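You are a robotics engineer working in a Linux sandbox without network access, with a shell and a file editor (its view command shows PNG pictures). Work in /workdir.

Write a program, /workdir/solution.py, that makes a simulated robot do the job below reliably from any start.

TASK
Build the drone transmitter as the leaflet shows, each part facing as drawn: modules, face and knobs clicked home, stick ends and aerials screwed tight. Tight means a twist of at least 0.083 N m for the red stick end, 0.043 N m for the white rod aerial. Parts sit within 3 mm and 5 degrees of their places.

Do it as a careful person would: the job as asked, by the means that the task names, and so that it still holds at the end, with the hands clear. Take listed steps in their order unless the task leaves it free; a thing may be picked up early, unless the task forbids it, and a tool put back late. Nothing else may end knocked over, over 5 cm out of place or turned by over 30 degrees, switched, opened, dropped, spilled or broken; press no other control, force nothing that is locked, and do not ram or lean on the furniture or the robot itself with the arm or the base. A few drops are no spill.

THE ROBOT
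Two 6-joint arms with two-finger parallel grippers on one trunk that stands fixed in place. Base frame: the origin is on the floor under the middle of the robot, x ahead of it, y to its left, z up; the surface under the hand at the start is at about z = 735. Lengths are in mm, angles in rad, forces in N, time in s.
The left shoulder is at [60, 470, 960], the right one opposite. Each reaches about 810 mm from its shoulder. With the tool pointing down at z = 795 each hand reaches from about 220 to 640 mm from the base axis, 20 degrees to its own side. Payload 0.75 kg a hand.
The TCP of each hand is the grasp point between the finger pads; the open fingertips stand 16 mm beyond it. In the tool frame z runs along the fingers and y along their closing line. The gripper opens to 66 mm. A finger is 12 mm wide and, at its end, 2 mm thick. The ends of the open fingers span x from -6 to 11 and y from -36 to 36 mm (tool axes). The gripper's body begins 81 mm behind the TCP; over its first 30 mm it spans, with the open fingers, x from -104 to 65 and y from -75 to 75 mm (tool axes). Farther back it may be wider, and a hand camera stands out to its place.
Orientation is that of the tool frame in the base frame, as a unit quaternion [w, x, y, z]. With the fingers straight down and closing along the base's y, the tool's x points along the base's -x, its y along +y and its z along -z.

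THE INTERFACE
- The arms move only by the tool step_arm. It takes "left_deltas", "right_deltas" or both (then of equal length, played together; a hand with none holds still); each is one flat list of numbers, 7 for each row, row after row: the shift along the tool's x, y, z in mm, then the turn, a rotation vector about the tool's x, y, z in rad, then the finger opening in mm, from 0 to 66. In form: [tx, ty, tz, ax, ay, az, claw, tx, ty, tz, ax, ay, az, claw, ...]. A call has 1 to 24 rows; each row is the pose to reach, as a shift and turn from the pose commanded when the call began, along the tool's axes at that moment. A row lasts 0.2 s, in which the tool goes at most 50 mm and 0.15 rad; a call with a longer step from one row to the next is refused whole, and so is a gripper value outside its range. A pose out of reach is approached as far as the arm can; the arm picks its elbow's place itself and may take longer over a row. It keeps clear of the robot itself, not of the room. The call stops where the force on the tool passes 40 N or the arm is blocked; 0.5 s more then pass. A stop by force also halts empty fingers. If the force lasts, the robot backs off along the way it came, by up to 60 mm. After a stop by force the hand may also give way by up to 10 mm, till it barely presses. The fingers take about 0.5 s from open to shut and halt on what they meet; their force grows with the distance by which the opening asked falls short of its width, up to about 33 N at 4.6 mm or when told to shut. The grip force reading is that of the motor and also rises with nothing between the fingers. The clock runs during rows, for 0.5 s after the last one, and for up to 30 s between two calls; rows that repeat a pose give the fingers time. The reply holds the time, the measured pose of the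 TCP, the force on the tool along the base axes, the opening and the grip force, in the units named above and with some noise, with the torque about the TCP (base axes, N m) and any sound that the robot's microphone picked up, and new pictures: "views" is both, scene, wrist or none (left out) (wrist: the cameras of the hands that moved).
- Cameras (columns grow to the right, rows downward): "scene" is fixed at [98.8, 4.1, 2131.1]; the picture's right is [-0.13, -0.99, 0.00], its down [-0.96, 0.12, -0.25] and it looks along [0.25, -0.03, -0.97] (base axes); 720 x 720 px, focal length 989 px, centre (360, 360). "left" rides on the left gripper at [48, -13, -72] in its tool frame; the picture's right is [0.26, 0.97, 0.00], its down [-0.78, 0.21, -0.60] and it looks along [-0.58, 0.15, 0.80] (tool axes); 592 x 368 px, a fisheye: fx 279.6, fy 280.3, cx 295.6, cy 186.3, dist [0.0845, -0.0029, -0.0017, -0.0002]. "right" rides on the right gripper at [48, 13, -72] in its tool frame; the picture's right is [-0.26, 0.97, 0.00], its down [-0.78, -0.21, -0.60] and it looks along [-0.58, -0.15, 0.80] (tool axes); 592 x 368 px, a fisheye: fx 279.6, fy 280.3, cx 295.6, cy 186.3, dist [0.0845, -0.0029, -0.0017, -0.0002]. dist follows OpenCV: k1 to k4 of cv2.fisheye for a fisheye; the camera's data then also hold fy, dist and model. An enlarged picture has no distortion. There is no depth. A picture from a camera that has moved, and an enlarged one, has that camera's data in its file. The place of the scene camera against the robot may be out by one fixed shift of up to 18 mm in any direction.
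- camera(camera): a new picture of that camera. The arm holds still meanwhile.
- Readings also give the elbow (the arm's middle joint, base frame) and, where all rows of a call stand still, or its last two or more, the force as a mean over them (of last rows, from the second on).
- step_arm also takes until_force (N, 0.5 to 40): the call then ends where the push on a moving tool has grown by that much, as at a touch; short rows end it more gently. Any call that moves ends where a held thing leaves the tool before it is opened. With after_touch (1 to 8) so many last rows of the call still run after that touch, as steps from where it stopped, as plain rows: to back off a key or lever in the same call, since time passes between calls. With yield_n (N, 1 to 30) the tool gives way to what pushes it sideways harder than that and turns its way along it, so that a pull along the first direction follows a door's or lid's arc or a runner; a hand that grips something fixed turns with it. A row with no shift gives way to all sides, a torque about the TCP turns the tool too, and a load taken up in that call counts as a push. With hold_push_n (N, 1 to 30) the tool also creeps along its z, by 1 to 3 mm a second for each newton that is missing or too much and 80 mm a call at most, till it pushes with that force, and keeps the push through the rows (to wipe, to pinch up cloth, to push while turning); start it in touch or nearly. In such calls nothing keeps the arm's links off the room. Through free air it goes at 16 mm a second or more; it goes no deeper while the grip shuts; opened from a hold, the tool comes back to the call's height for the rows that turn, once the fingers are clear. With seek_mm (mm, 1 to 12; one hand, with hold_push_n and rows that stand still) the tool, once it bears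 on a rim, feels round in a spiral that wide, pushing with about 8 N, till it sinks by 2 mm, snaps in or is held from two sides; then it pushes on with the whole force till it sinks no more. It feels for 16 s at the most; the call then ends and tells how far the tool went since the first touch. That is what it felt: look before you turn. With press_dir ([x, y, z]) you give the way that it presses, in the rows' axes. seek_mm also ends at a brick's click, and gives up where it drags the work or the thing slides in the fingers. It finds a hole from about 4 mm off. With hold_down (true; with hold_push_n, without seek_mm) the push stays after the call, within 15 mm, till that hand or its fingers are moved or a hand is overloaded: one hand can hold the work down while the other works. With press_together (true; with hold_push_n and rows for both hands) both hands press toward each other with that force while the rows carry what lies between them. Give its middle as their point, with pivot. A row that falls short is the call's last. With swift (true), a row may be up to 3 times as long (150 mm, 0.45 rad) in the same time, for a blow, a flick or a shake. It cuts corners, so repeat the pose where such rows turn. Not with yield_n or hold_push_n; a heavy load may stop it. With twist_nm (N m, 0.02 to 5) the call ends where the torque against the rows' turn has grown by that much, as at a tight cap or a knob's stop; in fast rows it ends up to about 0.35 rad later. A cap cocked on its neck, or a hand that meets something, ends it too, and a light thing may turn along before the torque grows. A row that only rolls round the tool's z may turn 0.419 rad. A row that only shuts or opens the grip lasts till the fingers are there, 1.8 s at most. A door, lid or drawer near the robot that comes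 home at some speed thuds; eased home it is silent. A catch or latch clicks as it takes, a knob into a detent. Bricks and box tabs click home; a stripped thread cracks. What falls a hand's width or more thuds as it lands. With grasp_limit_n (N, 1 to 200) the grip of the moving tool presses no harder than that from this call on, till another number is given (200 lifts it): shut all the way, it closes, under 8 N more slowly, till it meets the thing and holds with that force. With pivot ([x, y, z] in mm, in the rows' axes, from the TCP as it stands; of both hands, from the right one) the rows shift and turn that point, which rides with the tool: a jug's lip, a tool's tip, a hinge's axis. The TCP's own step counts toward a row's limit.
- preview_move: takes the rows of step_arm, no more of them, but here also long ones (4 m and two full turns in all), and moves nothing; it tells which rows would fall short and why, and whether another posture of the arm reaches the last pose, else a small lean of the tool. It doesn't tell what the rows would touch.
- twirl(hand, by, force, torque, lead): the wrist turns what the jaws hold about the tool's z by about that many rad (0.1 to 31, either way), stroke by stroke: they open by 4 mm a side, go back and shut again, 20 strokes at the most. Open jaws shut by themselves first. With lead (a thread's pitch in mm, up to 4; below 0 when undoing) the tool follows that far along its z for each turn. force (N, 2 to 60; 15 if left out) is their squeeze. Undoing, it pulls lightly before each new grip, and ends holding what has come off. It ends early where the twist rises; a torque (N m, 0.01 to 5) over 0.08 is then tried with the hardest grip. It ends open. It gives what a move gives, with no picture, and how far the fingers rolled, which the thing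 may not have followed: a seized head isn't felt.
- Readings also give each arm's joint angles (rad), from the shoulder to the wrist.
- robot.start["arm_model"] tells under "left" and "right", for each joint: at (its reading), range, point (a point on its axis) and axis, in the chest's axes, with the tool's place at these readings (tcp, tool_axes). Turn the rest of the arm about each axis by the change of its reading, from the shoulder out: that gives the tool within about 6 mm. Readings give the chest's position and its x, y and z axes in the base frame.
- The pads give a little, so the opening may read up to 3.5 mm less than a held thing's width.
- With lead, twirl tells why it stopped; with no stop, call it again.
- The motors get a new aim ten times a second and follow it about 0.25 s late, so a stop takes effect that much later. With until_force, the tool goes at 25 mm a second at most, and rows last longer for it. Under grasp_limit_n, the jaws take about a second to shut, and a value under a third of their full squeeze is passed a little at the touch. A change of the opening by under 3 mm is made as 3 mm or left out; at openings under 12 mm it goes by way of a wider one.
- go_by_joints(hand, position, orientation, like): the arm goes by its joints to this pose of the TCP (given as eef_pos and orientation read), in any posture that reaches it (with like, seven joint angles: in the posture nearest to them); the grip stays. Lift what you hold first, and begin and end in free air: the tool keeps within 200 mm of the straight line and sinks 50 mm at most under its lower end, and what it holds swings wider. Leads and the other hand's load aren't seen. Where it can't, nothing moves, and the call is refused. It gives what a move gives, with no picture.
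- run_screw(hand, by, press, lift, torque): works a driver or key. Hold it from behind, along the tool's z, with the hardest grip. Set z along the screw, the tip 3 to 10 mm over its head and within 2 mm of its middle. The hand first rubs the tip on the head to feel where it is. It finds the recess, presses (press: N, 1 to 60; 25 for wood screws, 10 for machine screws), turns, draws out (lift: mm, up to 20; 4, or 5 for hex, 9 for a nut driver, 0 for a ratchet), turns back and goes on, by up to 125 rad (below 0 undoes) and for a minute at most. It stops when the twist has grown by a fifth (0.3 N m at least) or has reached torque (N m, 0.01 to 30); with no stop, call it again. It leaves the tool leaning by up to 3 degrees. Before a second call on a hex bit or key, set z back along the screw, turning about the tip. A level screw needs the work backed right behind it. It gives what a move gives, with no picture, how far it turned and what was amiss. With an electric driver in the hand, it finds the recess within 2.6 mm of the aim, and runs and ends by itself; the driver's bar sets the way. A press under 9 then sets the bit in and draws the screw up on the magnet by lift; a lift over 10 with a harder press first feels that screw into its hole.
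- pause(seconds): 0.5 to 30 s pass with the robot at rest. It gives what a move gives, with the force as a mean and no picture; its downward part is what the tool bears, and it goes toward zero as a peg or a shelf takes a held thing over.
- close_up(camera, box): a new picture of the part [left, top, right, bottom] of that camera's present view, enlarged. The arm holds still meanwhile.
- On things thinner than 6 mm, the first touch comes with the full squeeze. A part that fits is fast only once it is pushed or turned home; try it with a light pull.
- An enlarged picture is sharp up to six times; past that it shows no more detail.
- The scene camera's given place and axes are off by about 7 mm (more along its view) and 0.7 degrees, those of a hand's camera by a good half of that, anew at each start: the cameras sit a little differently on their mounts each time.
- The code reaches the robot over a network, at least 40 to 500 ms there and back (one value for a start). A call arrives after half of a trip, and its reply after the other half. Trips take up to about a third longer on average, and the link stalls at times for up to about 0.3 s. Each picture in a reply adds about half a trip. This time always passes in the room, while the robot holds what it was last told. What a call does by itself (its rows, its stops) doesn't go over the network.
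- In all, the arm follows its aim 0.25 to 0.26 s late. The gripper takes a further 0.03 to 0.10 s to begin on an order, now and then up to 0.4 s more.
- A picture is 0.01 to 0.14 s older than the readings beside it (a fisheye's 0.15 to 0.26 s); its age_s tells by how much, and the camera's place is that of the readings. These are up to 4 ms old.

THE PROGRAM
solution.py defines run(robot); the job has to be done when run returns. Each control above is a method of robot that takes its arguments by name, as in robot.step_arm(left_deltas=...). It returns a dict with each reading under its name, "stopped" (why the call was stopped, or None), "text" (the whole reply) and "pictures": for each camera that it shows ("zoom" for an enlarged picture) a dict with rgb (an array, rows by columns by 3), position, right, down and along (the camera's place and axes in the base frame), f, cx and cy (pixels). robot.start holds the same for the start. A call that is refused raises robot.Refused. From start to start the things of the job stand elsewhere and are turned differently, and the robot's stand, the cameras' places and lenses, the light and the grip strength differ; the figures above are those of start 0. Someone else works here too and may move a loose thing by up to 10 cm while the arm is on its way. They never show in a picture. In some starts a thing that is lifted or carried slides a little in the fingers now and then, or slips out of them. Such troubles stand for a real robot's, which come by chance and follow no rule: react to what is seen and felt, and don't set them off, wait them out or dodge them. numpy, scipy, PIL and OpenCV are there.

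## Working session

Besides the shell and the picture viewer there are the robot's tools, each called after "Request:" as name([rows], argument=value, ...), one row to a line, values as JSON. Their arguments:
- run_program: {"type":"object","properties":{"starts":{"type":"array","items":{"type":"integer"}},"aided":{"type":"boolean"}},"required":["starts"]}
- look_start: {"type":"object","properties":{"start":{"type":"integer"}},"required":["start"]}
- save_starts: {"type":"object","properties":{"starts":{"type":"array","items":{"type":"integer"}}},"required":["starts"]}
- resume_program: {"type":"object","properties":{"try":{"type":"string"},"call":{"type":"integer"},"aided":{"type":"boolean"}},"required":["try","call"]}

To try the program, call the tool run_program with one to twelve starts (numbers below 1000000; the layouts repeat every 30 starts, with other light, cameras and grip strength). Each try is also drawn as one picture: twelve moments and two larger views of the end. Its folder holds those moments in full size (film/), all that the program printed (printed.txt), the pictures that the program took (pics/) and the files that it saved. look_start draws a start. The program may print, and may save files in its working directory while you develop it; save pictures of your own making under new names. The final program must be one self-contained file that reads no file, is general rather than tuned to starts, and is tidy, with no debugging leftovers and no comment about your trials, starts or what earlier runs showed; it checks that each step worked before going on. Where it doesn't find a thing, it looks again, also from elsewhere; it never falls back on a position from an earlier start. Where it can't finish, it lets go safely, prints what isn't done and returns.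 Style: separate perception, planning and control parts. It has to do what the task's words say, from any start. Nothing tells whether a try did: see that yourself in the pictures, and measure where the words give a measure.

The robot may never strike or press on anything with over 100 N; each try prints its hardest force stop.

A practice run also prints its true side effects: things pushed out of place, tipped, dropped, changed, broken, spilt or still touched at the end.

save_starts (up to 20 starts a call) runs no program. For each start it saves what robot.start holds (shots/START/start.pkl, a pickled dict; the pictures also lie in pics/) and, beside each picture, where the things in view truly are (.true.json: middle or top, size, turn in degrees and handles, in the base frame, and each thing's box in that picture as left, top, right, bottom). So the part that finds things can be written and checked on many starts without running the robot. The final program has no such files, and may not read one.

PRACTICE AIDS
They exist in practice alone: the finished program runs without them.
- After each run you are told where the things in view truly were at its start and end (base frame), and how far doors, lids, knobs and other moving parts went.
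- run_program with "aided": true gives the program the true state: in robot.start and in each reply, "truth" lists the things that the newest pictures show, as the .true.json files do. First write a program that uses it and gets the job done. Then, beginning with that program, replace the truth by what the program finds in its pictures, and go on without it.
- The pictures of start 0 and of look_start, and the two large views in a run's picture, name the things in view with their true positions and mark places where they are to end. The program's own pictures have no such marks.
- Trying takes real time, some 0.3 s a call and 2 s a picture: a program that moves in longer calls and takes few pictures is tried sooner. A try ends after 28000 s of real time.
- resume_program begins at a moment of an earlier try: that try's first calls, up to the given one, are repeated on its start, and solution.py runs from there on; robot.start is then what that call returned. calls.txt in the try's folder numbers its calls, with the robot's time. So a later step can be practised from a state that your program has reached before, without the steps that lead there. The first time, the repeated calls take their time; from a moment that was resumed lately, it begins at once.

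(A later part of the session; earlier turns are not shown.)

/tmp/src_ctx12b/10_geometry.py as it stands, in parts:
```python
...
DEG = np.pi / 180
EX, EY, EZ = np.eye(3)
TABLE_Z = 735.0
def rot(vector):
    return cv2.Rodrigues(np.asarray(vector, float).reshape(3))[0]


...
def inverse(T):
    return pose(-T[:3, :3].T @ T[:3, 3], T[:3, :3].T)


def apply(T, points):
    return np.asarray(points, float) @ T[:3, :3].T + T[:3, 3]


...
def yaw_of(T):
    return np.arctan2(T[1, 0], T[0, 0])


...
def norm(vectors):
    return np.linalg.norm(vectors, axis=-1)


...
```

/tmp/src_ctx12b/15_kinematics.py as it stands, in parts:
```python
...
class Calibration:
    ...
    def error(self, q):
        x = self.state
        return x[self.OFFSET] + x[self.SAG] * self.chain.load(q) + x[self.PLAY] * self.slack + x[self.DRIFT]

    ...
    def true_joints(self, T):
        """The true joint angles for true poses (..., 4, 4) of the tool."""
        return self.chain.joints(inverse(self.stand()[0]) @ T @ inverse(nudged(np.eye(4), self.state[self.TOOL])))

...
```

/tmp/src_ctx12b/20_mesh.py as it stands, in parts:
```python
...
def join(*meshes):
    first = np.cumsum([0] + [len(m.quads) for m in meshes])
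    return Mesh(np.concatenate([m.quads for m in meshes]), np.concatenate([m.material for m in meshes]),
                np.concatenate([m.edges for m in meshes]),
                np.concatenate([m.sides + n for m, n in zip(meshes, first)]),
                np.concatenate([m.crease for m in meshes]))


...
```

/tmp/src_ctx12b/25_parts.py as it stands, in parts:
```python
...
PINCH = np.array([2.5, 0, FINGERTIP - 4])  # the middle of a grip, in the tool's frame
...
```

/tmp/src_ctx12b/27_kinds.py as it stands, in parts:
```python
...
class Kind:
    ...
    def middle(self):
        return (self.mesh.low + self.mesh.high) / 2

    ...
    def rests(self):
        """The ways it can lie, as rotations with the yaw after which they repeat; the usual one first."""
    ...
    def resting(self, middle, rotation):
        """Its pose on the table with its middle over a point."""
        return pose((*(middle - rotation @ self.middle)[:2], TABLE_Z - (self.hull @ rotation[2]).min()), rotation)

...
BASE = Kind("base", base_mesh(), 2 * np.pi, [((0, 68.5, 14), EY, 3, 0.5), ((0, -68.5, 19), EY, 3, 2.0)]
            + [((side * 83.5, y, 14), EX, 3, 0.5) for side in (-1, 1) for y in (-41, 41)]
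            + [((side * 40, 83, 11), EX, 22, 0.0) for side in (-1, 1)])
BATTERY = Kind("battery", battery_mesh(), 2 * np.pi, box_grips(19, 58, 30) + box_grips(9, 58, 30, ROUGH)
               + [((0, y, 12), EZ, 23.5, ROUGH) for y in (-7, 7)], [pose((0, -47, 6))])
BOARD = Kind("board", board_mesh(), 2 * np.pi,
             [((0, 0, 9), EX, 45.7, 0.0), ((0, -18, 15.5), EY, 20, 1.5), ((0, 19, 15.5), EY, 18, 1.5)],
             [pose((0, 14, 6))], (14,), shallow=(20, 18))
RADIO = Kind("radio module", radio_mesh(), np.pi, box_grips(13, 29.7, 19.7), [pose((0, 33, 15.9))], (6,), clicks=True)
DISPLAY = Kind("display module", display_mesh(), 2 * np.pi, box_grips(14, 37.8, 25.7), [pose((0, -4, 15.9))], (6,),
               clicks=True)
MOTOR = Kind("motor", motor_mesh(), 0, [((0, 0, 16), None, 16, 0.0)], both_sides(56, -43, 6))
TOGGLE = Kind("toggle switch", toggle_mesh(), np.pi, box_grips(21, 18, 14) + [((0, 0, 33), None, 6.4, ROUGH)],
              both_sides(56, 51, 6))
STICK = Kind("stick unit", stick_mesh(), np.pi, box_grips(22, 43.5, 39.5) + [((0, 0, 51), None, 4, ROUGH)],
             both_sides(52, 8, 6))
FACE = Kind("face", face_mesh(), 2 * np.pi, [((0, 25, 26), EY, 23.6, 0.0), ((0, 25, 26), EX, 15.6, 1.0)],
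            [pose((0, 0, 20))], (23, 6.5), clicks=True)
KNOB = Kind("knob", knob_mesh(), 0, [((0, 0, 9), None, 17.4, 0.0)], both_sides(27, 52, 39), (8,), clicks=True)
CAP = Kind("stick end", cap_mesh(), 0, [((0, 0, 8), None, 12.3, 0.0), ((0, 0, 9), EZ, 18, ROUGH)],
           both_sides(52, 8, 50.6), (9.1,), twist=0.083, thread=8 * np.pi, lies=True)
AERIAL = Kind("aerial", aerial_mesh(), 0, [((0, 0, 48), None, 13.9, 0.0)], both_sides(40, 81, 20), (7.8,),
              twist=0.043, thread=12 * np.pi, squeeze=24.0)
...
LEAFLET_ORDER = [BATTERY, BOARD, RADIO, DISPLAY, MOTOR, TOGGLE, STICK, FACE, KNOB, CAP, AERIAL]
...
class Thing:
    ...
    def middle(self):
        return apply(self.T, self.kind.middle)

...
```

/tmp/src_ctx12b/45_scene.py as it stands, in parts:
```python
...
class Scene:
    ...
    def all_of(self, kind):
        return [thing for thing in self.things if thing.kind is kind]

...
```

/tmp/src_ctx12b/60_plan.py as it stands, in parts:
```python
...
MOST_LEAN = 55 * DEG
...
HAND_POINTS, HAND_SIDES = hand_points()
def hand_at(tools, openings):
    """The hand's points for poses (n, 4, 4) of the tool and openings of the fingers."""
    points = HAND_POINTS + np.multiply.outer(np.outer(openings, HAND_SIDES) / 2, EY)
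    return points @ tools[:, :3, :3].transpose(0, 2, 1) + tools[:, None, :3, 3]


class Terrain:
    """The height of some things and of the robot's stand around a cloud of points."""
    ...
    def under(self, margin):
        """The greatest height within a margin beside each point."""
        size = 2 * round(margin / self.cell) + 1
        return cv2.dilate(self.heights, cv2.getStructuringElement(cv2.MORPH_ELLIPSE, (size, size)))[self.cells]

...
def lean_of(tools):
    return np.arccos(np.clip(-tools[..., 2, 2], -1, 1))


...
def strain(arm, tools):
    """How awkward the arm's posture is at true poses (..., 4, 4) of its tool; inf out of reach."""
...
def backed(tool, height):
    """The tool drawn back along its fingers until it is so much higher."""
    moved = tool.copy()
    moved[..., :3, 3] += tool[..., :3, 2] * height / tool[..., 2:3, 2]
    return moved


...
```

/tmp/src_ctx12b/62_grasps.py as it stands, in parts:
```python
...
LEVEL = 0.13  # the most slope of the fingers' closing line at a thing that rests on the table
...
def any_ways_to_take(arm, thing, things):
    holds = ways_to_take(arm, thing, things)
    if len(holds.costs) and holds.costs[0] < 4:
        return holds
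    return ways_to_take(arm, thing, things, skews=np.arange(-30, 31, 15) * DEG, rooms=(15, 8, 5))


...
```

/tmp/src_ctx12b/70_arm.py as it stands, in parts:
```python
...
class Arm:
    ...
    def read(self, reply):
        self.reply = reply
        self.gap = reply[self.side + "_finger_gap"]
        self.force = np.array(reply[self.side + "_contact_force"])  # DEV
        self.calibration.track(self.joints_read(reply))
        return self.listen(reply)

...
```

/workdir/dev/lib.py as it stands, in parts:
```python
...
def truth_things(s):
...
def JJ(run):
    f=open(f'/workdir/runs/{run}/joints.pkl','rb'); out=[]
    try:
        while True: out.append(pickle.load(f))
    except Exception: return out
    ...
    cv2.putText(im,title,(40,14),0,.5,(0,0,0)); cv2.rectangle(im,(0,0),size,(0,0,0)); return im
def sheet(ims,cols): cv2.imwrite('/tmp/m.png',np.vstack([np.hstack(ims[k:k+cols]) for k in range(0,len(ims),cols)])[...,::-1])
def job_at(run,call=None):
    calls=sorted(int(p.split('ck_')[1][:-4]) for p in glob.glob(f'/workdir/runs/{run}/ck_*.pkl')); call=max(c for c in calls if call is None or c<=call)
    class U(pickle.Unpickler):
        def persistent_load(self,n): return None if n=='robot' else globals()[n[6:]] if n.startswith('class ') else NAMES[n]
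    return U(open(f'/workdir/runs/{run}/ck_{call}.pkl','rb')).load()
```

```bash
cd /workdir; grep -n -A12 "def toggle_mesh" src/25_parts.py; grep -n -A14 "def stick_mesh" src/25_parts.py; grep -n "^PINCH\|^FINGERTIP\|^FULL_GAP" src/*.py; cat > /tmp/t1.py <<'E'
exec(open('/workdir/dev/lib.py').read())
job=job_at('046_start186',590); sc=job.scene
t=min(sc.all_of(TOGGLE),key=lambda t:norm(t.middle[:2]-(570,4)))
print(t.T[:3,3],yaw_of(t.T)/DEG)
for arm in job.workers:
    h=any_ways_to_take(arm,t,sc.things)
    print(arm.side,len(h.costs))
    for k in range(min(6,len(h.costs))):
        T=t.T@h.tools[k]; p=hand_at(T[None],h.widths[k:k+1])[0]; pl=apply(inverse(t.T),p)
        over=(abs(pl[:,0])<9)&(abs(pl[:,1])<7)
        print('  w',h.widths[k],'open',h.openings[k],'cost %.1f'%h.costs[k],'lean %.0f'%(lean_of(T)/DEG),'pinch',apply(h.tools[k],PINCH),'lowest %.1f'%pl[:,2].min(), 'over',pl[over,2].min() if over.any() else None)
job=job_at('046_start186',730); sc=job.scene
t=sc.all_of(TOGGLE)[0]; print(t.T, t.middle)
for o in sc.things: print(o.kind.name,o.middle)
E
python3 /tmp/t1.py
```

```text
71:def toggle_mesh():
72-    body = [(0, 0), (0, 25), (0, 28.8, "steel"), (-0.7, 29.5)]
73-    lever = [(3.2, 29.5), (3.2, 35.8), (1.25, 36.9), (2.15, 49.9), (1.2, 52.3)]
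74-    return join(prism(9, 7, body, "orange", bottom="orange", top="steel"),
75-                lathe(lever, "steel", top="steel", facets=16))
76-
77-
78-def stick_mesh():
79-    top = 28.6
80-    screw = disc(1.55, top, "steel", 10)
81-    label = patch(11, 6.1, 0, "label").moved(pose((0, -19.75, 16.6), rot(EX * np.pi / 2)))
82-    gimbal = [(18, top), (18, 31.9), (16.5, 33.5), (13.3, 33.5), (10.3, 36.1, "black"), (4, 38)]
83-    return join(
78:def stick_mesh():
79-    top = 28.6
80-    screw = disc(1.55, top, "steel", 10)
81-    label = patch(11, 6.1, 0, "label").moved(pose((0, -19.75, 16.6), rot(EX * np.pi / 2)))
82-    gimbal = [(18, top), (18, 31.9), (16.5, 33.5), (13.3, 33.5), (10.3, 36.1, "black"), (4, 38)]
83-    return join(
84-        box(21.75, 19.75, 0, top, "black", 1.2, 2),
85-        label, label.moved(flat_pose(0, 0, 0, np.pi)),
86-        pair(screw, 18, 16), pair(screw, 18, -16),
87-        lathe(gimbal, "steel", top="black", facets=32),
88-        lathe([(3.8, 38), (3.8, 43.5)], "steel", top="steel", facets=12),
89-        lathe([(1.95, 43.5), (1.95, 51.2), (0.4, 53.7)], "steel", top="steel", facets=12))
90-
91-
92-def knob_mesh():
src/25_parts.py:122:FINGERTIP = 16.0
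src/25_parts.py:123:PINCH = np.array([2.5, 0, FINGERTIP - 4])  # the middle of a grip, in the tool's frame
src/25_parts.py:124:FULL_GAP = 66.0
[570.32   4.31 734.64] 101.9066453800456
right 285
  w 18.0 open 33.0 cost 4.4 lean 50 pinch [ 0.  0. 21.] lowest 14.1 over 18.07233078221884
  w 18.0 open 33.0 cost 4.5 lean 45 pinch [ 0.  0. 21.] lowest 14.1 over 18.525126265847234
  w 6.4 open 21.4 cost 5.2 lean 40 pinch [ 0.  0. 33.] lowest 26.3 over 26.271932852310897
  w 6.4 open 21.4 cost 5.4 lean 40 pinch [ 0.01 -0.01 35.96] lowest 29.2 over 29.22725397048373
  w 18.0 open 33.0 cost 5.6 lean 40 pinch [ 0.  0. 21.] lowest 15.2 over 22.85348269108124
  w 6.4 open 21.4 cost 5.6 lean 45 pinch [ 0. -0. 33.] lowest 26.1 over 26.141064222490513
left 68
  w 14.0 open 29.0 cost 3.0 lean 45 pinch [ 0.  0. 21.] lowest 12.9 over 19.939339828220113
  w 14.0 open 29.0 cost 3.0 lean 45 pinch [ 0.  0. 21.] lowest 14.1 over 18.52512626584712
  w 14.0 open 29.0 cost 3.2 lean 50 pinch [ 0.   -0.   21.91] lowest 1.4 over 20.511045653461338
  w 14.0 open 29.0 cost 3.2 lean 50 pinch [ 0.  0. 21.] lowest 14.1 over 18.072330782218728
  w 14.0 open 29.0 cost 3.4 lean 40 pinch [-0.  0. 21.] lowest 15.2 over 22.853482691081354
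  w 14.0 open 29.0 cost 3.5 lean 40 pinch [ 0.  0. 21.] lowest 14.3 over 18.996757032962137
[[  0.75  -0.     0.66 594.22]
 [  0.66   0.    -0.75 -10.47]
 [ -0.     1.     0.   741.26]
 [  0.     0.     0.     1.  ]] [611.39 -30.19 741.37]
base [ 441.71 -201.81  763.78]
knob [ 647.51 -105.82  741.42]
stick end [442.34  70.48 740.5 ]
stick end [343.55  40.72 740.53]
knob [ 524.03 -317.3   742.01]
stick unit [339.93 -14.02 763.56]
stick unit [603.89 276.3  763.13]
aerial holder [ 364.93 -351.2   740.4 ]
aerial [ 352.08 -369.83  793.  ]
aerial [ 377.95 -333.01  793.11]
face [ 555.83 -456.92  751.4 ]
toggle switch [611.39 -30.19 741.37]
```

```bash
cd /workdir; cat dev/t_rest.py | head -40; echo ----; cat dev/fuzz.py | head -60; cat dev/ed.py
```

```text
exec(open('/workdir/dev/lib.py').read())
job=job_at('041_start8',2224); sc=job.scene; cap=sc.all_of(CAP)
for c in cap:
    print(c.middle,c.T[2,:3],sc.astray(c),apply(inverse(sc.base.T),c.middle),[len(any_ways_to_take(w,c,sc.things).costs) for w in job.workers],[len(any_ways_to_take(w,c,[c]).costs) for w in job.workers])
job=job_at('038_start60',100); sc=job.scene; base=sc.base; sc.things=[base]; base.T=flat_pose(380,-170,735,0)
for kind in LEAFLET_ORDER:
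    for rest,_ in kind.rests:
        th=Thing(kind,kind.resting(np.array([400,-420,0.]),rot(EZ*.4)@rest)); sc.things=[base,th]; seq=[]
        for n in range(5):
            m=plan_fitting(job.fitter,th,kind.seats[0],sc)
            if m: seq.append('fit'); break
            m=plan_handover(job.workers,job.fitter,th,kind.seats[0],sc)
            if not m: seq.append('NONE'); break
            th.T=m.goal; seq.append('%+.0f'%th.T[2,2])
        print(kind.name,rest[2].round(),seq)
----
exec(open('/workdir/dev/lib.py').read())
from scipy.spatial.distance import cdist
import collections,traceback
LAY=[full_truth(s) for s in range(20)]; POOL=collections.defaultdict(list)
for L in LAY:
    L+=[t for t in L if t.kind is KNOB]
    b=[t for t in L if t.kind is BASE][0].middle
    for t in L: POOL[t.kind].append(t.middle[:2]-b[:2]*(.5,.7))
def layout(seed):
    r=np.random.default_rng(seed); L=LAY[seed%20]
    while True:
        out=[]; pts=[]; b=[t for t in L if t.kind is BASE][0].middle
        for t in sorted(L,key=lambda t:-t.kind.radius):
            if t.kind is AERIAL: continue
            for k in range(60):
                big=t.kind in (BASE,FACE,HOLDER)
                c=t.middle[:2]+r.normal(0,22,2) if big else POOL[t.kind][r.integers(len(POOL[t.kind]))]+b[:2]*(.5,.7)+r.normal(0,25,2)
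                yaw=r.normal(0,.25) if t.kind is HOLDER else r.uniform(-np.pi,np.pi)
                n=Thing(t.kind,t.kind.resting(np.r_[c,0],rot(EZ*yaw)@t.T[:3,:3])); p=apply(n.T,n.kind.skin)[:,:2]
                if 245<c[0]<695 and p[:,0].min()>232 and abs(c[1])<545 and min(norm(c-(60,470)),norm(c-(60,-470)))<(700 if big else 735 if t.kind is STICK else 712) and all(cdist(p,q).min()>17 for q in pts): break
            else: break
            out.append(n); pts.append(p)
        else:
            H=[t for t in out if t.kind is HOLDER][0]
            return out+[Thing(AERIAL,H.T@s) for s in HOLDER_SEATS]
def simulate(seed):
    job=Job(FakeRobot(seed%20)); sc=job.scene; sc.things=layout(seed); ev=[]; n=[0]
    cy=sc.base.middle[1]-50 if sc.base.middle[1]>0 else sc.base.middle[1]/2
    sc.mat=(sc.cells[...,0]>210)&(abs(sc.cells[...,1]-cy)<630)&(sc.cells[...,0]<800)
    job.survey=lambda:None; job.use=lambda w:w
    def carry(m):
        n[0]+=1; m.thing.T=m.goal; job.ferried.add(m.thing)
        if m.thing is sc.base: ev.append('B%s%.0f'%(m.arm.side[0],m.cost))
        elif (m.cost>10 and m.thing.kind is not CAP) or m.thing.kind is AERIAL: ev.append('%s/%s%.0f'%(m.thing.kind.name[:7],m.arm.side[0],m.cost))
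    job.carry_out=carry; F=job.fitter
    F.take=F.lift=F.insert=lambda *a:None; F.secure=sc.join_to_base; F.tighten=lambda *a:True
    def pf(*a,_f=_pf):
        m=_f(*a); last[0]=m; return m
    last=[0]; globals()['plan_fitting']=pf
    def take(t,h):
        if last[0].cost>5: ev.append('fit %s %.0f'%(t.kind.name[:7],last[0].cost))
    F.take=take
    try: job.build(); ok='ok'
    except Stuck as e: ok='STUCK %s (%s)'%(e,STEPS[job.done][0].name)
    except Exception: ok='EXC '+traceback.format_exc()[-200:].replace('\n',' ')
    return job,'%d %s moves %d maxd %d %s'%(seed,ok,n[0],norm(apply(sc.base.T,SEAT_POINTS)[:,:2]-F.chain.shoulder[:2]).max(),' '.join(ev))
_pf=plan_fitting
if __name__=='__main__' and sys.argv[1:]:
    for seed in range(int(sys.argv[1]),int(sys.argv[2])) if sys.argv[1]!='-' else map(int,sys.argv[2:]): t0=time.time(); print(simulate(seed)[1],'%.0fs'%(time.time()-t0),flush=True)
def edit(p,*pairs):
    p='/workdir/'+p; s=open(p).read()
    for a,b in pairs:
        assert a in s,(p,a); s=s.replace(a,b)
    open(p,'w').write(s)
def between(p,a,b,new):
    p='/workdir/'+p; s=open(p).read(); i=s.index(a); j=s.index(b,i) if b else len(s); open(p,'w').write(s[:i]+new+s[j:])
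```

```bash
cd /workdir; rm -rf /tmp/src_ctx13a; cp -r src /tmp/src_ctx13a; cat > /tmp/t2.py <<'E'
exec(open('/workdir/dev/lib.py').read())
# for each kind and rest: which holds are changed by a check with shut fingers
for kind in LEAFLET_ORDER+[BASE]:
  for rest,_ in kind.rests:
    th=Thing(kind,kind.resting(np.array([400,-420,0.]),rot(EZ*.4)@rest))
    tools,widths,costs=kind.holds; placed=th.T@tools
    k=(np.abs(placed[:,2,1])<LEVEL)&(lean_of(placed)<MOST_LEAN); placed,widths=placed[k],widths[k]
    if not k.any(): continue
    L=[]
    for g in (15,3,4):
        p=hand_at(placed,np.minimum(widths+g,66)); own=Terrain([th],p[:,HAND_SIDES!=0])
        L.append(np.maximum(np.maximum((own.under(0)+1-own.above).max(1),TABLE_Z+1.5-p[...,2].min(1)),0))
    out=[]
    for w in np.unique(widths):
        for l in np.unique(np.round(lean_of(placed)/DEG)):
            m=(widths==w)&(np.round(lean_of(placed)/DEG)==l)&(L[0]<=3.5)
            if m.any() and (L[1][m]>L[0][m]+.3).any(): out.append('w%.0f l%.0f: %d/%d/%d %.1f'%(w,l,(L[1][m]>3.5).sum(),(L[2][m]>3.5).sum(),m.sum(),np.median(L[1][m])))
    print(kind.name,rest[2].round(),'; '.join(out))
E
python3 /tmp/t2.py | cut -c1-330
```

```text
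battery [0. 0. 1.] 
battery [-1.  0.  0.] 
battery [-0.  1.  0.] 
battery [1. 0. 0.] 
battery [ 0. -1.  0.] 
battery [ 0.  0. -1.] 
board [0. 0. 1.] 
board [-1.  0.  0.] 
board [-0.  1.  0.] 
board [1. 0. 0.] 
board [ 0. -1.  0.] 
board [ 0.  0. -1.] 
radio module [0. 0. 1.] 
radio module [-1.  0.  0.] 
radio module [-0.  1.  0.] 
radio module [ 0.  0. -1.] 
display module [0. 0. 1.] 
display module [-1.  0.  0.] 
display module [-0.  1.  0.] 
display module [1. 0. 0.] 
display module [ 0. -1.  0.] 
display module [ 0.  0. -1.] 
motor [0. 0. 1.] 
motor [-1.  0.  0.] 
motor [ 0.  0. -1.] 
toggle switch [0. 0. 1.] w6 l0: 0/0/24 1.5; w6 l10: 0/0/48 2.3; w6 l20: 0/0/48 3.0; w6 l30: 24/24/48 3.4; w6 l40: 24/24/48 3.7; w6 l45: 24/24/48 3.8; w6 l50: 24/24/48 3.9
toggle switch [-1.  0.  0.] w6 l0: 2/2/2 14.0; w6 l10: 4/4/4 14.1; w6 l20: 4/4/4 12.9; w6 l30: 4/4/4 13.2; w6 l40: 4/4/4 13.3; w6 l45: 4/4/4 13.3; w6 l50: 2/2/2 13.4
toggle switch [-0.  1.  0.] w6 l0: 2/2/2 12.0; w6 l10: 4/4/4 12.0; w6 l20: 4/4/4 10.9; w6 l30: 4/4/4 11.0; w6 l40: 4/4/4 11.1; w6 l45: 4/4/4 11.1; w6 l50: 2/2/2 11.5
toggle switch [ 0.  0. -1.] w6 l0: 8/8/8 38.0; w6 l10: 16/16/16 38.8; w6 l20: 16/16/16 39.5; w6 l30: 20/20/20 40.3; w6 l40: 18/18/18 40.7; w6 l45: 16/16/16 40.3; w6 l50: 16/16/16 40.4
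stick unit [0. 0. 1.] 
stick unit [-1.  0.  0.] w4 l10: 0/0/4 0.5; w4 l20: 0/0/4 1.1
stick unit [-0.  1.  0.] w4 l0: 0/0/2 1.6; w4 l10: 0/0/4 1.1; w4 l20: 0/0/4 1.1
stick unit [ 0.  0. -1.] 
face [0. 0. 1.] 
knob [0. 0. 1.] 
knob [-1.  0.  0.] 
knob [ 0.  0. -1.] 
stick end [-1.  0.  0.] 
stick end [0. 0. 1.] 
stick end [ 0.  0. -1.] 
aerial [0. 0. 1.] 
aerial [-1.  0.  0.] 
aerial [ 0.  0. -1.] 
base [0. 0. 1.] w3 l10: 0/0/24 0.0; w3 l20: 0/0/24 0.0; w3 l30: 4/2/24 0.0; w3 l40: 4/2/24 1.3; w3 l45: 4/4/24 2.2; w3 l50: 6/6/12 3.4; w22 l30: 3/0/8 0.0; w22 l40: 3/0/7 0.0; w22 l45: 2/2/7 0.0
```

```bash
cd /workdir; sed -n 28,70p src/25_parts.py; sed -n 92,121p src/25_parts.py; cat > dev/t_edge.py <<'E'
exec(open('/workdir/dev/lib.py').read())
job=job_at('038_start60',100); r=np.random.default_rng(0)
for kind in LEAFLET_ORDER:
    out=[]
    for rest,_ in kind.rests:
        res=[]
        for d in (600,660,700,730):
            bad=0
            for k in range(12):
                y=-(k%4)*45; x=60+np.sqrt(d*d-(y+470)**2)
                th=Thing(kind,kind.resting(np.array([x,y,0.]),rot(EZ*(k*.53))@rest))
                bad+=not any(len(any_ways_to_take(w,th,[th]).costs) for w in job.workers)
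            res.append(bad)
        out.append('%s%s'%(''.join('-0+'[int(round(v))+1] for v in rest[2]),res))
    print(kind.name,' '.join(out).replace(', ',','),flush=True)
E
time python3 dev/t_edge.py
```

```text
    bezel = [(21.4, top), (21.4, top + 0.05), (18.9, top + 0.05), (18.9, top + 0.03)]
    return join(
        box(85, 70, 0, top, "cream", 22, 5),
        pair(lathe(bezel, "dark", top="open", facets=32), 52, 8),
        pair(disc(4.4, top, "open", 16), 56, 51),
        patch(16.7, 10.6, top, "open").at(0, -4),
        box(7.8, 11.8, top, 32.7, "dark", 2.8, 2).at(0, 25),
        pair(lathe([(2.95, top), (2.95, 24.9), (1.3, 26.9)], "steel", top="steel", facets=16), 27, 52),
        *[patch(0.7, 6, top, "dark").at(4 * k, -53) for k in range(-4, 5)])


def battery_mesh():
    return join(box(29, 14.95, 0, 23.5, "teal", 3, 3), box(5.3, 15, 0, 23.6, "red", 3, 3).at(23.75),
                patch(20.1, 10.2, 23.6, "white").at(-4.9))


def board_mesh():
    under, top = 8.4, 9.9
    foot = join(lathe([(3.6, 0), (3.6, under)], "brass", bottom="brass", facets=12),
                lathe([(3.6, top + 0.03), (1.7, top + 0.03)], "brass", top="bore", facets=12))
    return join(
        box(22.85, 38, under, top, "green", 1.9, 2), pair(foot, 18.5, 33), pair(foot, 18.5, -33),
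        pocket(12.2, 7.2, top, 15.9, 2.8, 1.2, "blue").at(0, -18),
        pocket(9.15, 6.15, top, 15.9, 2.8, 1.2, "white").at(0, 19))


def display_mesh():
    under, top = 6.2, 18.6
    return join(box(12, 6.5, 0, under, "black"), box(18.9, 12.85, under, top, "blue"),
                patch(16.6, 7.6, top, "lcd").at(0, 3.4), patch(16.6, 2.9, top, "white").at(0, -8.5))


def radio_mesh():
    under, top = 6.3, 16.8
    return join(box(9, 5.7, 0, under, "black"), box(14.85, 9.85, under, top, "steel"),
                lathe([(2.6, top), (2.6, 17.7)], "brass", top="brass", facets=16))


def motor_mesh():
    return join(lathe([(8, 0), (8, 18.9), (7, 20.1)], "steel", "steel", "steel"),
                lathe([(5.5, 20.6), (5.5, 26)], "brass", "brass", "brass"))


def knob_mesh():
    return join(lathe([(8.7, 0), (8.7, 15.2)], "black", "black", "dark"), disc(6.25, 15.2, "yellow"),
                disc(3.5, 0, "bore", 12).moved(pose(rotation=rot(EX * np.pi))))


def cap_mesh():
    profile = [(3.3, 0), (6.15, 0), (6.15, 11.8), (5.85, 12.1), (6.15, 12.4), (6.15, 18)]
    return lathe(profile, "ruby", "bore", "ruby")


def aerial_mesh():
    profile = [(6.95, 0), (6.95, 13.2), (6.95, 60, "white"), (5.6, 91), (3, 95.3)]
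    return lathe(profile, "brass", "brass", "white")


def holder_mesh():
    return prism(44.5, 19.5, [(0, 0), (0, 10)], "grey", 4, 3, "grey", "white")


def finger_mesh(side):
    """One finger in the tool's frame, with the gripper shut."""
    sections = [(-84, -17, 23, 8, 27.5), (-64, -19, 25, 8, 27.5), (-54, -26.1, 26.2, 7, 28.2),
                (-44, -23, 23, 6, 25.2), (-35, -19.5, 18.4, 5, 24.4), (FINGERTIP, -1.7, 8.2, 0.05, 1.8)]
    rings = []
    for z, x0, x1, inner, outer in sections:
        y0, y1 = sorted((side * inner, side * outer))
        rings.append([(x1, y1, z), (x0, y1, z), (x0, y0, z), (x1, y0, z)])
    return loft(rings, ["finger"] * 5, "finger", "finger")


battery 00+[0,0,0,9] -00[0,0,0,0] 0+0[0,0,0,9] +00[0,0,0,0] 0-0[0,0,0,9] 00-[0,0,0,9]
board 00+[0,0,0,7] -00[12,12,12,12] 0+0[0,1,1,6] +00[12,12,12,12] 0-0[0,1,1,6] 00-[0,1,4,11]
radio module 00+[0,0,0,9] -00[0,1,3,10] 0+0[0,1,3,11] 00-[0,0,0,12]
display module 00+[0,0,0,9] -00[0,1,3,10] 0+0[0,1,3,11] +00[0,1,3,10] 0-0[0,1,3,11] 00-[0,0,0,12]
motor 00+[0,0,0,9] -00[0,1,3,11] 00-[0,0,0,9]
toggle switch 00+[0,0,0,2] -00[0,1,3,10] 0+0[0,1,3,10] 00-[0,0,0,4]
stick unit 00+[0,0,0,0] -00[0,1,1,5] 0+0[0,1,1,7] 00-[0,0,0,4]
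face 00+[0,0,0,6]
knob 00+[0,0,0,9] -00[0,1,3,10] 00-[0,0,0,10]
stick end -00[0,0,0,10] 00+[0,0,0,9] 00-[0,0,0,9]
aerial 00+[0,0,0,0] -00[0,1,3,11] 00-[0,0,0,0]
real	4m28.983s
user	4m7.079s
sys	0m20.197s
```

```bash
cd /workdir; cat > /tmp/t3.py <<'E'
exec(open('/workdir/dev/lib.py').read())
job=job_at('038_start60',100); c=job.fitter.chain
print(c.upper,c.fore,c.hand,c.crook,c.low,c.high)
D=[]
for s in range(20):
    for t in truth_things(s):
        D.append((min(norm(t.middle[:2]-(60,470)),norm(t.middle[:2]-(60,-470))),t.kind.name,s,t.middle[:2].round()))
D.sort(key=lambda d:-d[0])
for d in D[:14]: print('%.0f'%d[0],*d[1:])
for kind in (KNOB,CAP,MOTOR,RADIO,BOARD,BATTERY):
    out=[]
    for d in (705,712,718,724,730):
        bad=0
        for k in range(4):
            y=-20-k*30; x=60+np.sqrt(d*d-(y+470)**2)
            th=Thing(kind,kind.resting(np.array([x,y,0.]),rot(EZ*(k*.83))@kind.rests[0][0]))
            bad+=not len(any_ways_to_take(job.fitter,th,[th]).costs)
        out.append(bad)
    print(kind.name,out)
E
python3 /tmp/t3.py
```

```text
305.8451895976133 299.9462785233383 199.7137451453956 0.19599481863625867 [-3.05 -1.82  0.03 -3.05 -1.83 -3.05] [3.05 1.22 3.11 3.05 2.2  3.05]
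734 stick unit 10 [648. -30.]
704 motor 4 [620.  44.]
703 display module 13 [628. -55.]
700 stick end 15 [618. -48.]
695 base 18 [587. -17.]
692 toggle switch 14 [672. 147.]
691 stick unit 1 [614.  57.]
690 battery 17 [667. 141.]
689 stick unit 19 [620.  68.]
687 toggle switch 6 [565.   4.]
686 base 11 [581. -23.]
686 knob 6 [ 642. -106.]
685 battery 12 [607. -58.]
685 base 2 [568.  11.]
knob [0, 1, 2, 4, 4]
stick end [0, 1, 2, 4, 4]
motor [0, 0, 0, 2, 4]
radio module [0, 0, 0, 4, 4]
board [0, 1, 1, 2, 3]
battery [0, 1, 2, 3, 4]
```

```bash
cd /workdir; cat > /tmp/t4.py <<'E'
exec(open('/workdir/dev/lib.py').read())
for run in ('038_start60','046_start186'):
  job=job_at(run,100); arm=job.fitter; c=arm.chain
  d=724; y=-50; x=60+np.sqrt(d*d-(y+470)**2)
  th=Thing(KNOB,KNOB.resting(np.array([x,y,0.]),np.eye(3)))
  tools,widths,costs=KNOB.holds; P=th.T@tools; k=(abs(P[:,2,1])<LEVEL)&(lean_of(P)<60*DEG); P=P[k]
  q=arm.calibration.true_joints(P); span=np.sqrt(c.upper**2+c.fore**2+2*c.upper*c.fore*np.cos(q[:,2]-c.crook))
  wr=norm(P[:,:3,3]-P[:,:3,2]*c.hand-c.shoulder)
  low=hand_at(P,np.full(len(P),32.))[...,2].min(1)-735
  for i in np.argsort(wr)[:16]: print('lean %.0f'%(lean_of(P[i])/DEG),'xdown %.1f'%P[i][2,0],'wr %.0f span %.0f'%(wr[i],span[i]),q[i],'low %.1f'%low[i],strain(arm,P[i:i+1]).round(1),strain(arm,backed(P[i:i+1],70)).round(1))
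E
python3 /tmp/t4.py; cat src/15_kinematics.py
```

```text
lean 50 xdown 0.8 wr 567 span 571 [ 0.65  1.18  0.88 -0.41  0.23 -2.67] low -11.5 [inf] [inf]
lean 50 xdown 0.8 wr 569 span 573 [0.58 1.19 0.86 0.62 0.29 2.4 ] low -11.5 [inf] [inf]
lean 50 xdown -0.8 wr 570 span 573 [ 0.65  1.18  0.86 -0.4   0.25  0.46] low 2.1 [inf] [inf]
lean 50 xdown -0.8 wr 572 span 575 [ 0.58  1.19  0.84  0.59  0.3  -0.71] low 2.1 [inf] [inf]
lean 45 xdown 0.7 wr 577 span 581 [ 0.65  1.21  0.77 -0.22  0.39 -2.86] low 0.9 [inf] [inf]
lean 45 xdown 0.7 wr 579 span 583 [0.58 1.22 0.75 0.36 0.43 2.66] low 0.9 [inf] [4.]
lean 50 xdown 0.8 wr 579 span 583 [ 0.73  1.24  0.75 -0.83  0.47 -2.07] low -11.5 [inf] [2.3]
lean 45 xdown -0.7 wr 581 span 584 [ 0.65  1.22  0.74 -0.22  0.41  0.28] low 2.2 [inf] [inf]
lean 50 xdown -0.8 wr 582 span 585 [ 0.72  1.25  0.72 -0.81  0.48  1.05] low 2.1 [inf] [2.2]
lean 45 xdown -0.7 wr 582 span 586 [ 0.59  1.23  0.71  0.34  0.45 -0.46] low 2.2 [inf] [3.4]
lean 50 xdown 0.8 wr 585 span 589 [0.51 1.28 0.67 0.84 0.56 2.01] low -11.5 [inf] [1.4]
lean 50 xdown -0.8 wr 587 span 590 [ 0.51  1.28  0.65  0.82  0.57 -1.11] low 2.1 [inf] [1.4]
lean 45 xdown 0.7 wr 588 span 592 [ 0.72  1.28  0.62 -0.58  0.59 -2.32] low 0.9 [inf] [1.7]
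lean 40 xdown 0.6 wr 589 span 593 [ 0.65  1.26  0.6  -0.14  0.58 -2.94] low 3.3 [inf] [2.9]
lean 40 xdown 0.6 wr 591 span 595 [0.59 1.28 0.58 0.23 0.61 2.79] low 3.3 [inf] [2.3]
lean 45 xdown -0.7 wr 591 span 595 [ 0.72  1.29  0.58 -0.57  0.61  0.8 ] low 2.2 [inf] [1.4]
lean 50 xdown 0.8 wr 567 span 564 [ 0.66  1.15  0.94 -0.51  0.21 -2.56] low -11.5 [inf] [inf]
lean 50 xdown 0.8 wr 569 span 566 [0.59 1.16 0.92 0.69 0.25 2.34] low -11.5 [6.4] [inf]
lean 50 xdown -0.8 wr 570 span 567 [ 0.67  1.16  0.92 -0.49  0.23  0.56] low 2.1 [inf] [inf]
lean 50 xdown -0.8 wr 572 span 568 [ 0.59  1.16  0.9   0.63  0.26 -0.74] low 2.1 [5.9] [inf]
lean 45 xdown 0.7 wr 577 span 575 [ 0.66  1.18  0.84 -0.26  0.36 -2.81] low 0.9 [6.2] [inf]
lean 45 xdown 0.7 wr 579 span 576 [0.59 1.18 0.82 0.39 0.39 2.64] low 0.9 [6.] [4.4]
lean 50 xdown 0.8 wr 579 span 577 [ 0.74  1.21  0.82 -0.89  0.46 -1.99] low -11.5 [inf] [2.2]
lean 45 xdown -0.7 wr 581 span 578 [ 0.66  1.19  0.81 -0.26  0.38  0.33] low 2.2 [5.4] [inf]
lean 50 xdown -0.8 wr 582 span 580 [ 0.74  1.22  0.79 -0.87  0.47  1.12] low 2.1 [inf] [2.1]
lean 45 xdown -0.7 wr 582 span 579 [ 0.6   1.19  0.79  0.35  0.4  -0.47] low 2.2 [inf] [3.8]
lean 50 xdown 0.8 wr 585 span 582 [0.52 1.24 0.76 0.9  0.53 1.95] low -11.5 [inf] [1.5]
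lean 50 xdown -0.8 wr 587 span 583 [ 0.52  1.24  0.75  0.87  0.53 -1.16] low 2.1 [inf] [1.6]
lean 45 xdown 0.7 wr 588 span 586 [ 0.73  1.24  0.71 -0.63  0.55 -2.25] low 0.9 [inf] [1.7]
lean 40 xdown 0.6 wr 589 span 587 [ 0.66  1.22  0.7  -0.16  0.53 -2.91] low 3.3 [inf] [3.1]
lean 40 xdown 0.6 wr 591 span 588 [0.6  1.23 0.68 0.24 0.56 2.78] low 3.3 [inf] [2.6]
lean 45 xdown -0.7 wr 591 span 589 [ 0.73  1.25  0.67 -0.61  0.58  0.86] low 2.2 [inf] [1.4]


# =============================================================================
# Kinematics
# =============================================================================

MOVING_JOINTS = [0, 1, 3, 4, 5, 6]


def about(axis, angles):
    """Rotations about one axis (1 for y, 2 for z) by an array of angles."""
    angles = np.asarray(angles, float)
    R = np.zeros(angles.shape + (3, 3))
    i, j = (axis + 1) % 3, (axis + 2) % 3
    R[..., axis, axis] = 1
    R[..., i, i] = R[..., j, j] = np.cos(angles)
    R[..., j, i], R[..., i, j] = np.sin(angles), -np.sin(angles)
    return R


class Chain:
    """Waist, shoulder, elbow and a wrist of three joints, with the measures of the arm's model."""

    def __init__(self, model, chest):
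        points = np.array(model["point"]) + chest
        self.shoulder = points[1]
        upper = points[3] - points[1]
        self.upper, self.fore = norm(upper), norm(points[5] - points[3])
        self.hand = norm(np.array(model["tcp"]) + chest - points[5])
        mirror = np.sign(model["axis"][0][2])
        self.signs = np.array([mirror, 1, 1, mirror, 1, mirror])
        self.crook = np.arctan2(upper @ heading(mirror * model["at"][0]), upper[2]) - model["at"][1]
        self.low, self.high = np.array(model["range"])[MOVING_JOINTS].T

    def links(self, q):
        """The tool's pose, and a point on each joint's axis with its direction."""
        waist = about(2, q[0])
        forearm = waist @ about(1, q[1] + q[2])
        rolled = forearm @ about(2, q[3])
        tool = rolled @ about(1, q[4]) @ about(2, q[5])
        elbow = self.shoulder + self.upper * (waist @ about(1, q[1] + self.crook))[:, 2]
        wrist = elbow + self.fore * forearm[:, 2]
        points = np.array([self.shoulder, self.shoulder, elbow, wrist, wrist, wrist])
        axes = np.array([EZ, waist[:, 1], waist[:, 1], forearm[:, 2], rolled[:, 1], tool[:, 2]])
        return pose(wrist + self.hand * tool[:, 2], tool), points, axes

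    def forward(self, q):
        return self.links(q)[0]

    def jacobian(self, q):
        T, points, axes = self.links(q)
        return np.r_[np.cross(axes, T[:3, 3] - points).T, axes.T]

    def load(self, q):
        """The lever of the hand's weight about each joint, in units of the upper arm."""
        T, points, axes = self.links(q)
        return (np.cross(T[:3, 3] - 120 * T[:3, 2] - points, -EZ) * axes).sum(1) / self.upper

    def refine(self, q, T):
        """The joint angles that best suit both their coarse readings and the tool's pose as read."""
        J = self.jacobian(q)
        weighted = J.T / np.repeat([0.08, 0.0015], 3) ** 2
        return q + np.linalg.solve(weighted @ J + np.eye(6) / 0.0008 ** 2, weighted @ difference(T, self.forward(q)))

    def joints(self, T):
        """Elbow-up joint angles for poses (..., 4, 4); a pose out of reach gets the stretched arm."""
        reach = T[..., :3, 3] - self.hand * T[..., :3, 2] - self.shoulder
        waist = np.arctan2(reach[..., 1], reach[..., 0])
        span = norm(reach)
        bend = np.arccos(np.clip((span ** 2 - self.upper ** 2 - self.fore ** 2) / (2 * self.upper * self.fore), -1, 1))
        lift = np.arctan2(self.fore * np.sin(bend), self.upper + self.fore * np.cos(bend))
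        shoulder = np.arccos(reach[..., 2] / span) - lift - self.crook
        elbow = bend + self.crook
        M = np.swapaxes(about(2, waist) @ about(1, shoulder + elbow), -1, -2) @ T[..., :3, :3]
        return np.stack([waist, shoulder, elbow, np.arctan2(M[..., 1, 2], M[..., 0, 2]),
                         np.arccos(np.clip(M[..., 2, 2], -1, 1)), np.arctan2(M[..., 2, 1], -M[..., 2, 0])], -1)


def carried(step_at, to):
    """The matrix that takes a nudge about one point to the same motion as a nudge about another."""
    M = np.eye(6)
    M[:3, 3:] = np.cross(np.eye(3), to - step_at).T
    return M


class Calibration:
    """Where the tool truly is for the joints as read: a Kalman filter fed by pictures of the mat.

    Its state holds the stand's place on the mat, the joints' offsets, their sag under load, their play,
    a shift of the tool, and a part of the joints' error that fades as the arm moves on.
    """

    STAND, OFFSET, SAG, PLAY, TOOL, DRIFT = (slice(6 * k, 6 * k + 6) for k in range(6))
    SPREAD = np.r_[[20, 20, 4, 0.004, 0.004, 0.03], [0.015, 0.01, 0.02, 0.05, 0.03, 0.05],
                   [0, 0.012, 0.008, 0.004, 0.004, 0], [0.001] * 6, [0.7] * 3, [0.003] * 3, [0.003] * 6]

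    def __init__(self, chain, q):
        self.chain, self.q = chain, q
        self.state, self.cov = np.zeros(36), np.diag(self.SPREAD ** 2)
        self.state[self.PLAY] = -0.001
        self.slack = np.zeros(6)  # which side of its play each joint lies on

    def track(self, q):
        travel = q - self.q
        keep = np.ones(36)
        keep[self.DRIFT] = np.exp(-np.abs(travel) / 0.15 - 0.002)
        self.state *= keep
        self.cov = self.cov * np.outer(keep, keep) + np.diag((1 - keep ** 2) * self.SPREAD ** 2)
        self.slack = np.clip(self.slack + travel / 0.002, -1, 1)
        self.q = q

    def stand(self):
        middle = pose(self.chain.shoulder * (1, 0, 1) + (350, 0, -200))
        return nudged(middle, self.state[self.STAND]) @ inverse(middle), middle[:3, 3]

    def share_stand(self, other):
        """Takes over what the other arm has learnt about the stand."""
        self.state[self.STAND] = other.state[self.STAND]
        doubt = np.diag(self.SPREAD[self.STAND] / 10) ** 2
        self.cov[self.STAND, self.STAND] = other.cov[self.STAND, self.STAND] + doubt

    def error(self, q):
        x = self.state
        return x[self.OFFSET] + x[self.SAG] * self.chain.load(q) + x[self.PLAY] * self.slack + x[self.DRIFT]

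    def tool(self, q):
        return self.true_tool(q + self.error(q))

    def true_joints(self, T):
        """The true joint angles for true poses (..., 4, 4) of the tool."""
        return self.chain.joints(inverse(self.stand()[0]) @ T @ inverse(nudged(np.eye(4), self.state[self.TOOL])))

    def true_tool(self, true_joints):
        return self.stand()[0] @ self.chain.forward(true_joints) @ nudged(np.eye(4), self.state[self.TOOL])

    def joints(self, T):
        """The joint readings at which the tool truly has the pose T."""
        true = self.true_joints(T)
        return true - self.error(true - self.state[self.OFFSET])

    def jacobian(self):
        return np.kron(np.eye(2), self.stand()[0][:3, :3]) @ self.chain.jacobian(self.q + self.error(self.q))

    def slopes(self, point):
        """How the tool is nudged about a point by each number of the state."""
        middle, T, J = self.stand()[1], self.tool(self.q), self.jacobian()
        at_tool = np.c_[carried(middle, T[:3, 3]), J, J * self.chain.load(self.q), J * self.slack,
                        np.kron(np.eye(2), T[:3, :3]), J]
        return carried(T[:3, 3], point) @ at_tool

    def camera(self, mount):
        """The pose of a camera on the tool, and its covariance."""
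        T = self.tool(self.q) @ mount
        A = self.slopes(T[:3, 3])
        return T, A @ self.cov @ A.T

    def learn(self, mount, measured, information):
        """Takes in a measured pose of the camera; information may be blind in some directions."""
        before = self.state.copy()
        for _ in range(3):
            T = self.tool(self.q) @ mount
            A = self.slopes(T[:3, 3])
            gain = self.cov @ A.T @ np.linalg.solve(np.eye(6) + information @ A @ self.cov @ A.T, information)
            self.state = before + gain @ (difference(measured, T) + A @ (self.state - before))
        cov = self.cov - gain @ A @ self.cov
        self.cov = (cov + cov.T) / 2
```

```bash
cd /workdir; cat > /tmp/t5.py <<'E'
exec(open('/workdir/dev/lib.py').read())
im=np.full((620,1300,3),255,np.uint8)
def px(p): return (int(650-p[1]),int(780-p[0]))
cols={BASE:(0,0,0),FACE:(200,180,0),STICK:(120,120,120),KNOB:(255,0,255),CAP:(255,0,0),TOGGLE:(255,128,0),MOTOR:(0,160,160),AERIAL:(0,200,0),BATTERY:(0,90,90),BOARD:(0,120,0),RADIO:(150,150,255),DISPLAY:(0,0,255)}
for sy in (470,-470):
    for d in (650,712,745): cv2.circle(im,px((60,sy)),d,(220,220,220),1)
for s in range(20):
    for t in truth_things(s):
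        cv2.circle(im,px(t.middle),9 if t.kind in(BASE,FACE) else 4,cols[t.kind],2 if t.kind in(BASE,FACE) else -1)
        if t.kind is BASE: cv2.putText(im,str(s),px(t.middle+(0,-10,0)),0,.4,(0,0,0))
for x in range(200,800,100): cv2.putText(im,str(x),px((x,640)),0,.4,(0,0,0))
for y in range(-600,601,100): cv2.putText(im,str(y),px((170,y+10)),0,.4,(0,0,0))
cv2.imwrite('/tmp/m.png',im[...,::-1])
E
python3 /tmp/t5.py
```

```text
(no output)
```

View /tmp/m.png

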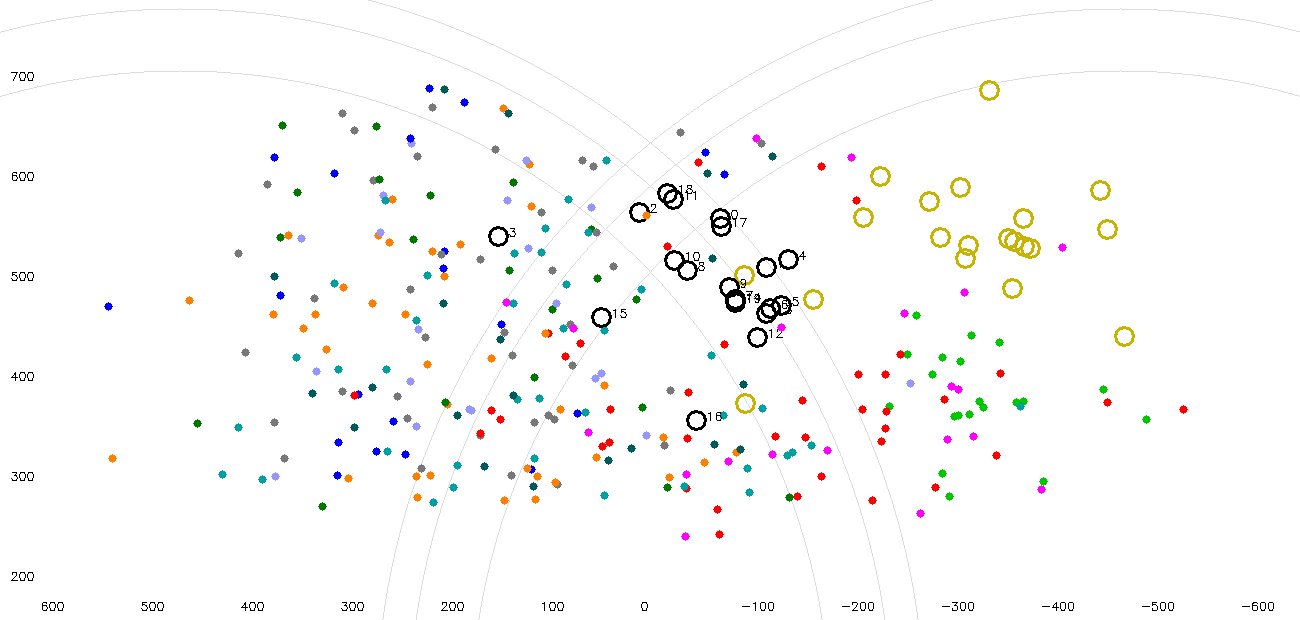

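```bash
cd /workdir; cat > /tmp/t6.py <<'E'
exec(open('/workdir/dev/lib.py').read())
for run in sorted(glob.glob('runs/04[56]_*')):
    run=run[5:]; job=job_at(run); out=[]
    for w in job.workers:
        q=np.array([.6,1.2,.8,0,.35,0]); e=w.calibration.error(q); out.append('%s e1 %.3f e2 %.3f stand %s'%(w.side[0],e[1],e[2],w.calibration.state[:3].round(0)))
    print(run,*out)
E
python3 /tmp/t6.py; grep -n "backed(" src/*.py | cut -c1-170; head -c 600 <(python3 - <<'E'
exec(open('/workdir/dev/lib.py').read())
J=JJ('046_start186'); print(J[600])
E
)
```

```text
045_start120 r e1 -0.003 e2 -0.007 stand [-0. -4. -2.] l e1 -0.000 e2 0.003 stand [ 3. -9. -2.]
045_start122 r e1 0.006 e2 -0.002 stand [ 1.  4. -0.] l e1 -0.002 e2 0.001 stand [ 3. -0. -1.]
045_start124 r e1 0.002 e2 0.000 stand [ 6. -0.  1.] l e1 -0.002 e2 -0.000 stand [6. 2. 1.]
045_start126 r e1 0.003 e2 -0.002 stand [10. -6.  2.] l e1 -0.003 e2 0.004 stand [ 9. -2.  1.]
045_start128 r e1 -0.001 e2 -0.007 stand [-1. -3. -2.] l e1 0.004 e2 -0.002 stand [-1. -5. -2.]
045_start130 r e1 0.001 e2 -0.002 stand [ 9. -1. -0.] l e1 -0.007 e2 -0.005 stand [ 5.  5. -1.]
045_start131 r e1 -0.009 e2 -0.003 stand [ 2. -2. -3.] l e1 0.002 e2 -0.001 stand [ 5. -1. -1.]
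045_start132 r e1 0.005 e2 -0.003 stand [-1.  4. -1.] l e1 0.002 e2 -0.009 stand [ 1. -2. -2.]
045_start135 r e1 -0.010 e2 -0.001 stand [ 8. -0. -5.] l e1 0.002 e2 0.010 stand [11. -1.  1.]
045_start136 r e1 -0.005 e2 -0.009 stand [ 0. -3. -4.] l e1 -0.001 e2 0.006 stand [ 4. -2.  2.]
045_start137 r e1 0.000 e2 0.004 stand [-1.  7. -2.] l e1 0.000 e2 -0.004 stand [ 5.  2. -0.]
045_start138 r e1 -0.004 e2 -0.006 stand [ 2. -2. -2.] l e1 -0.003 e2 -0.004 stand [ 5. -6. -3.]
046_start151 r e1 0.004 e2 -0.005 stand [ 7.  4. -1.] l e1 0.013 e2 -0.005 stand [7. 5. 4.]
046_start153 r e1 -0.002 e2 0.011 stand [11.  1.  1.] l e1 0.005 e2 0.007 stand [8. 7. 5.]
046_start155 r e1 -0.005 e2 -0.005 stand [-2.  1. -3.] l e1 0.004 e2 -0.003 stand [ 1. -1. -0.]
046_start157 r e1 -0.005 e2 0.000 stand [ 3. -2. -2.] l e1 -0.006 e2 -0.000 stand [ 3. -3. -3.]
046_start159 r e1 0.000 e2 -0.007 stand [-6.  4. -3.] l e1 0.003 e2 -0.003 stand [-2. -4. -3.]
046_start163 r e1 0.004 e2 -0.004 stand [12. -4.  0.] l e1 0.004 e2 -0.001 stand [ 9. -0.  0.]
046_start164 r e1 -0.002 e2 -0.006 stand [ 8.  0. -3.] l e1 -0.003 e2 -0.002 stand [ 8.  1. -3.]
046_start169 r e1 -0.007 e2 0.002 stand [10. -7. -1.] l e1 -0.003 e2 -0.000 stand [ 2.  2. -1.]
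046_start180 r e1 -0.003 e2 -0.007 stand [ 0. -4. -2.] l e1 0.000 e2 0.002 stand [ 3. -9. -2.]
046_start182 r e1 0.008 e2 -0.002 stand [1. 5. 0.] l e1 -0.000 e2 -0.001 stand [ 3. -0. -1.]
046_start186 r e1 0.001 e2 -0.001 stand [10. -6.  1.] l e1 -0.004 e2 0.006 stand [ 9. -2.  1.]
046_start191 r e1 -0.007 e2 -0.004 stand [ 3. -2. -3.] l e1 0.001 e2 -0.002 stand [ 5. -1. -1.]
src/60_plan.py:120:def backed(tool, height):
src/62_grasps.py:58:    costs += np.maximum(strain(arm, placed), strain(arm, backed(placed, 70)))
src/62_grasps.py:129:    costs = costs + np.maximum(strain(arm, placed), strain(arm, backed(placed, 70)))
src/62_grasps.py:226:    costs = leaving_costs(arm, tools, np.full(len(goals), arm.held_gap), others) + strain(arm, backed(tools, 70))
src/75_worker.py:155:            return backed(thing.T @ hold.tools, height)
src/75_worker.py:201:        self.straight(backed(self.tool, 20))
src/75_worker.py:202:        self.straight(backed(self.tool, CARRY_HEIGHT - 20), 0.8)
src/75_worker.py:347:        self.travel(backed(base.T @ tool, height))
src/75_worker.py:357:        self.straight(backed(base.T @ tool, 8))
src/75_worker.py:360:        self.settle(backed(base.T @ tool, 6), across=1.0, turn=1.5 * DEG, yaw=10 * DEG)
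src/75_worker.py:394:        self.straight(backed(tool(), 3))Traceback (most recent call last):
  File "<stdin>", line 2, in <module>
IndexError: list index out of range
```

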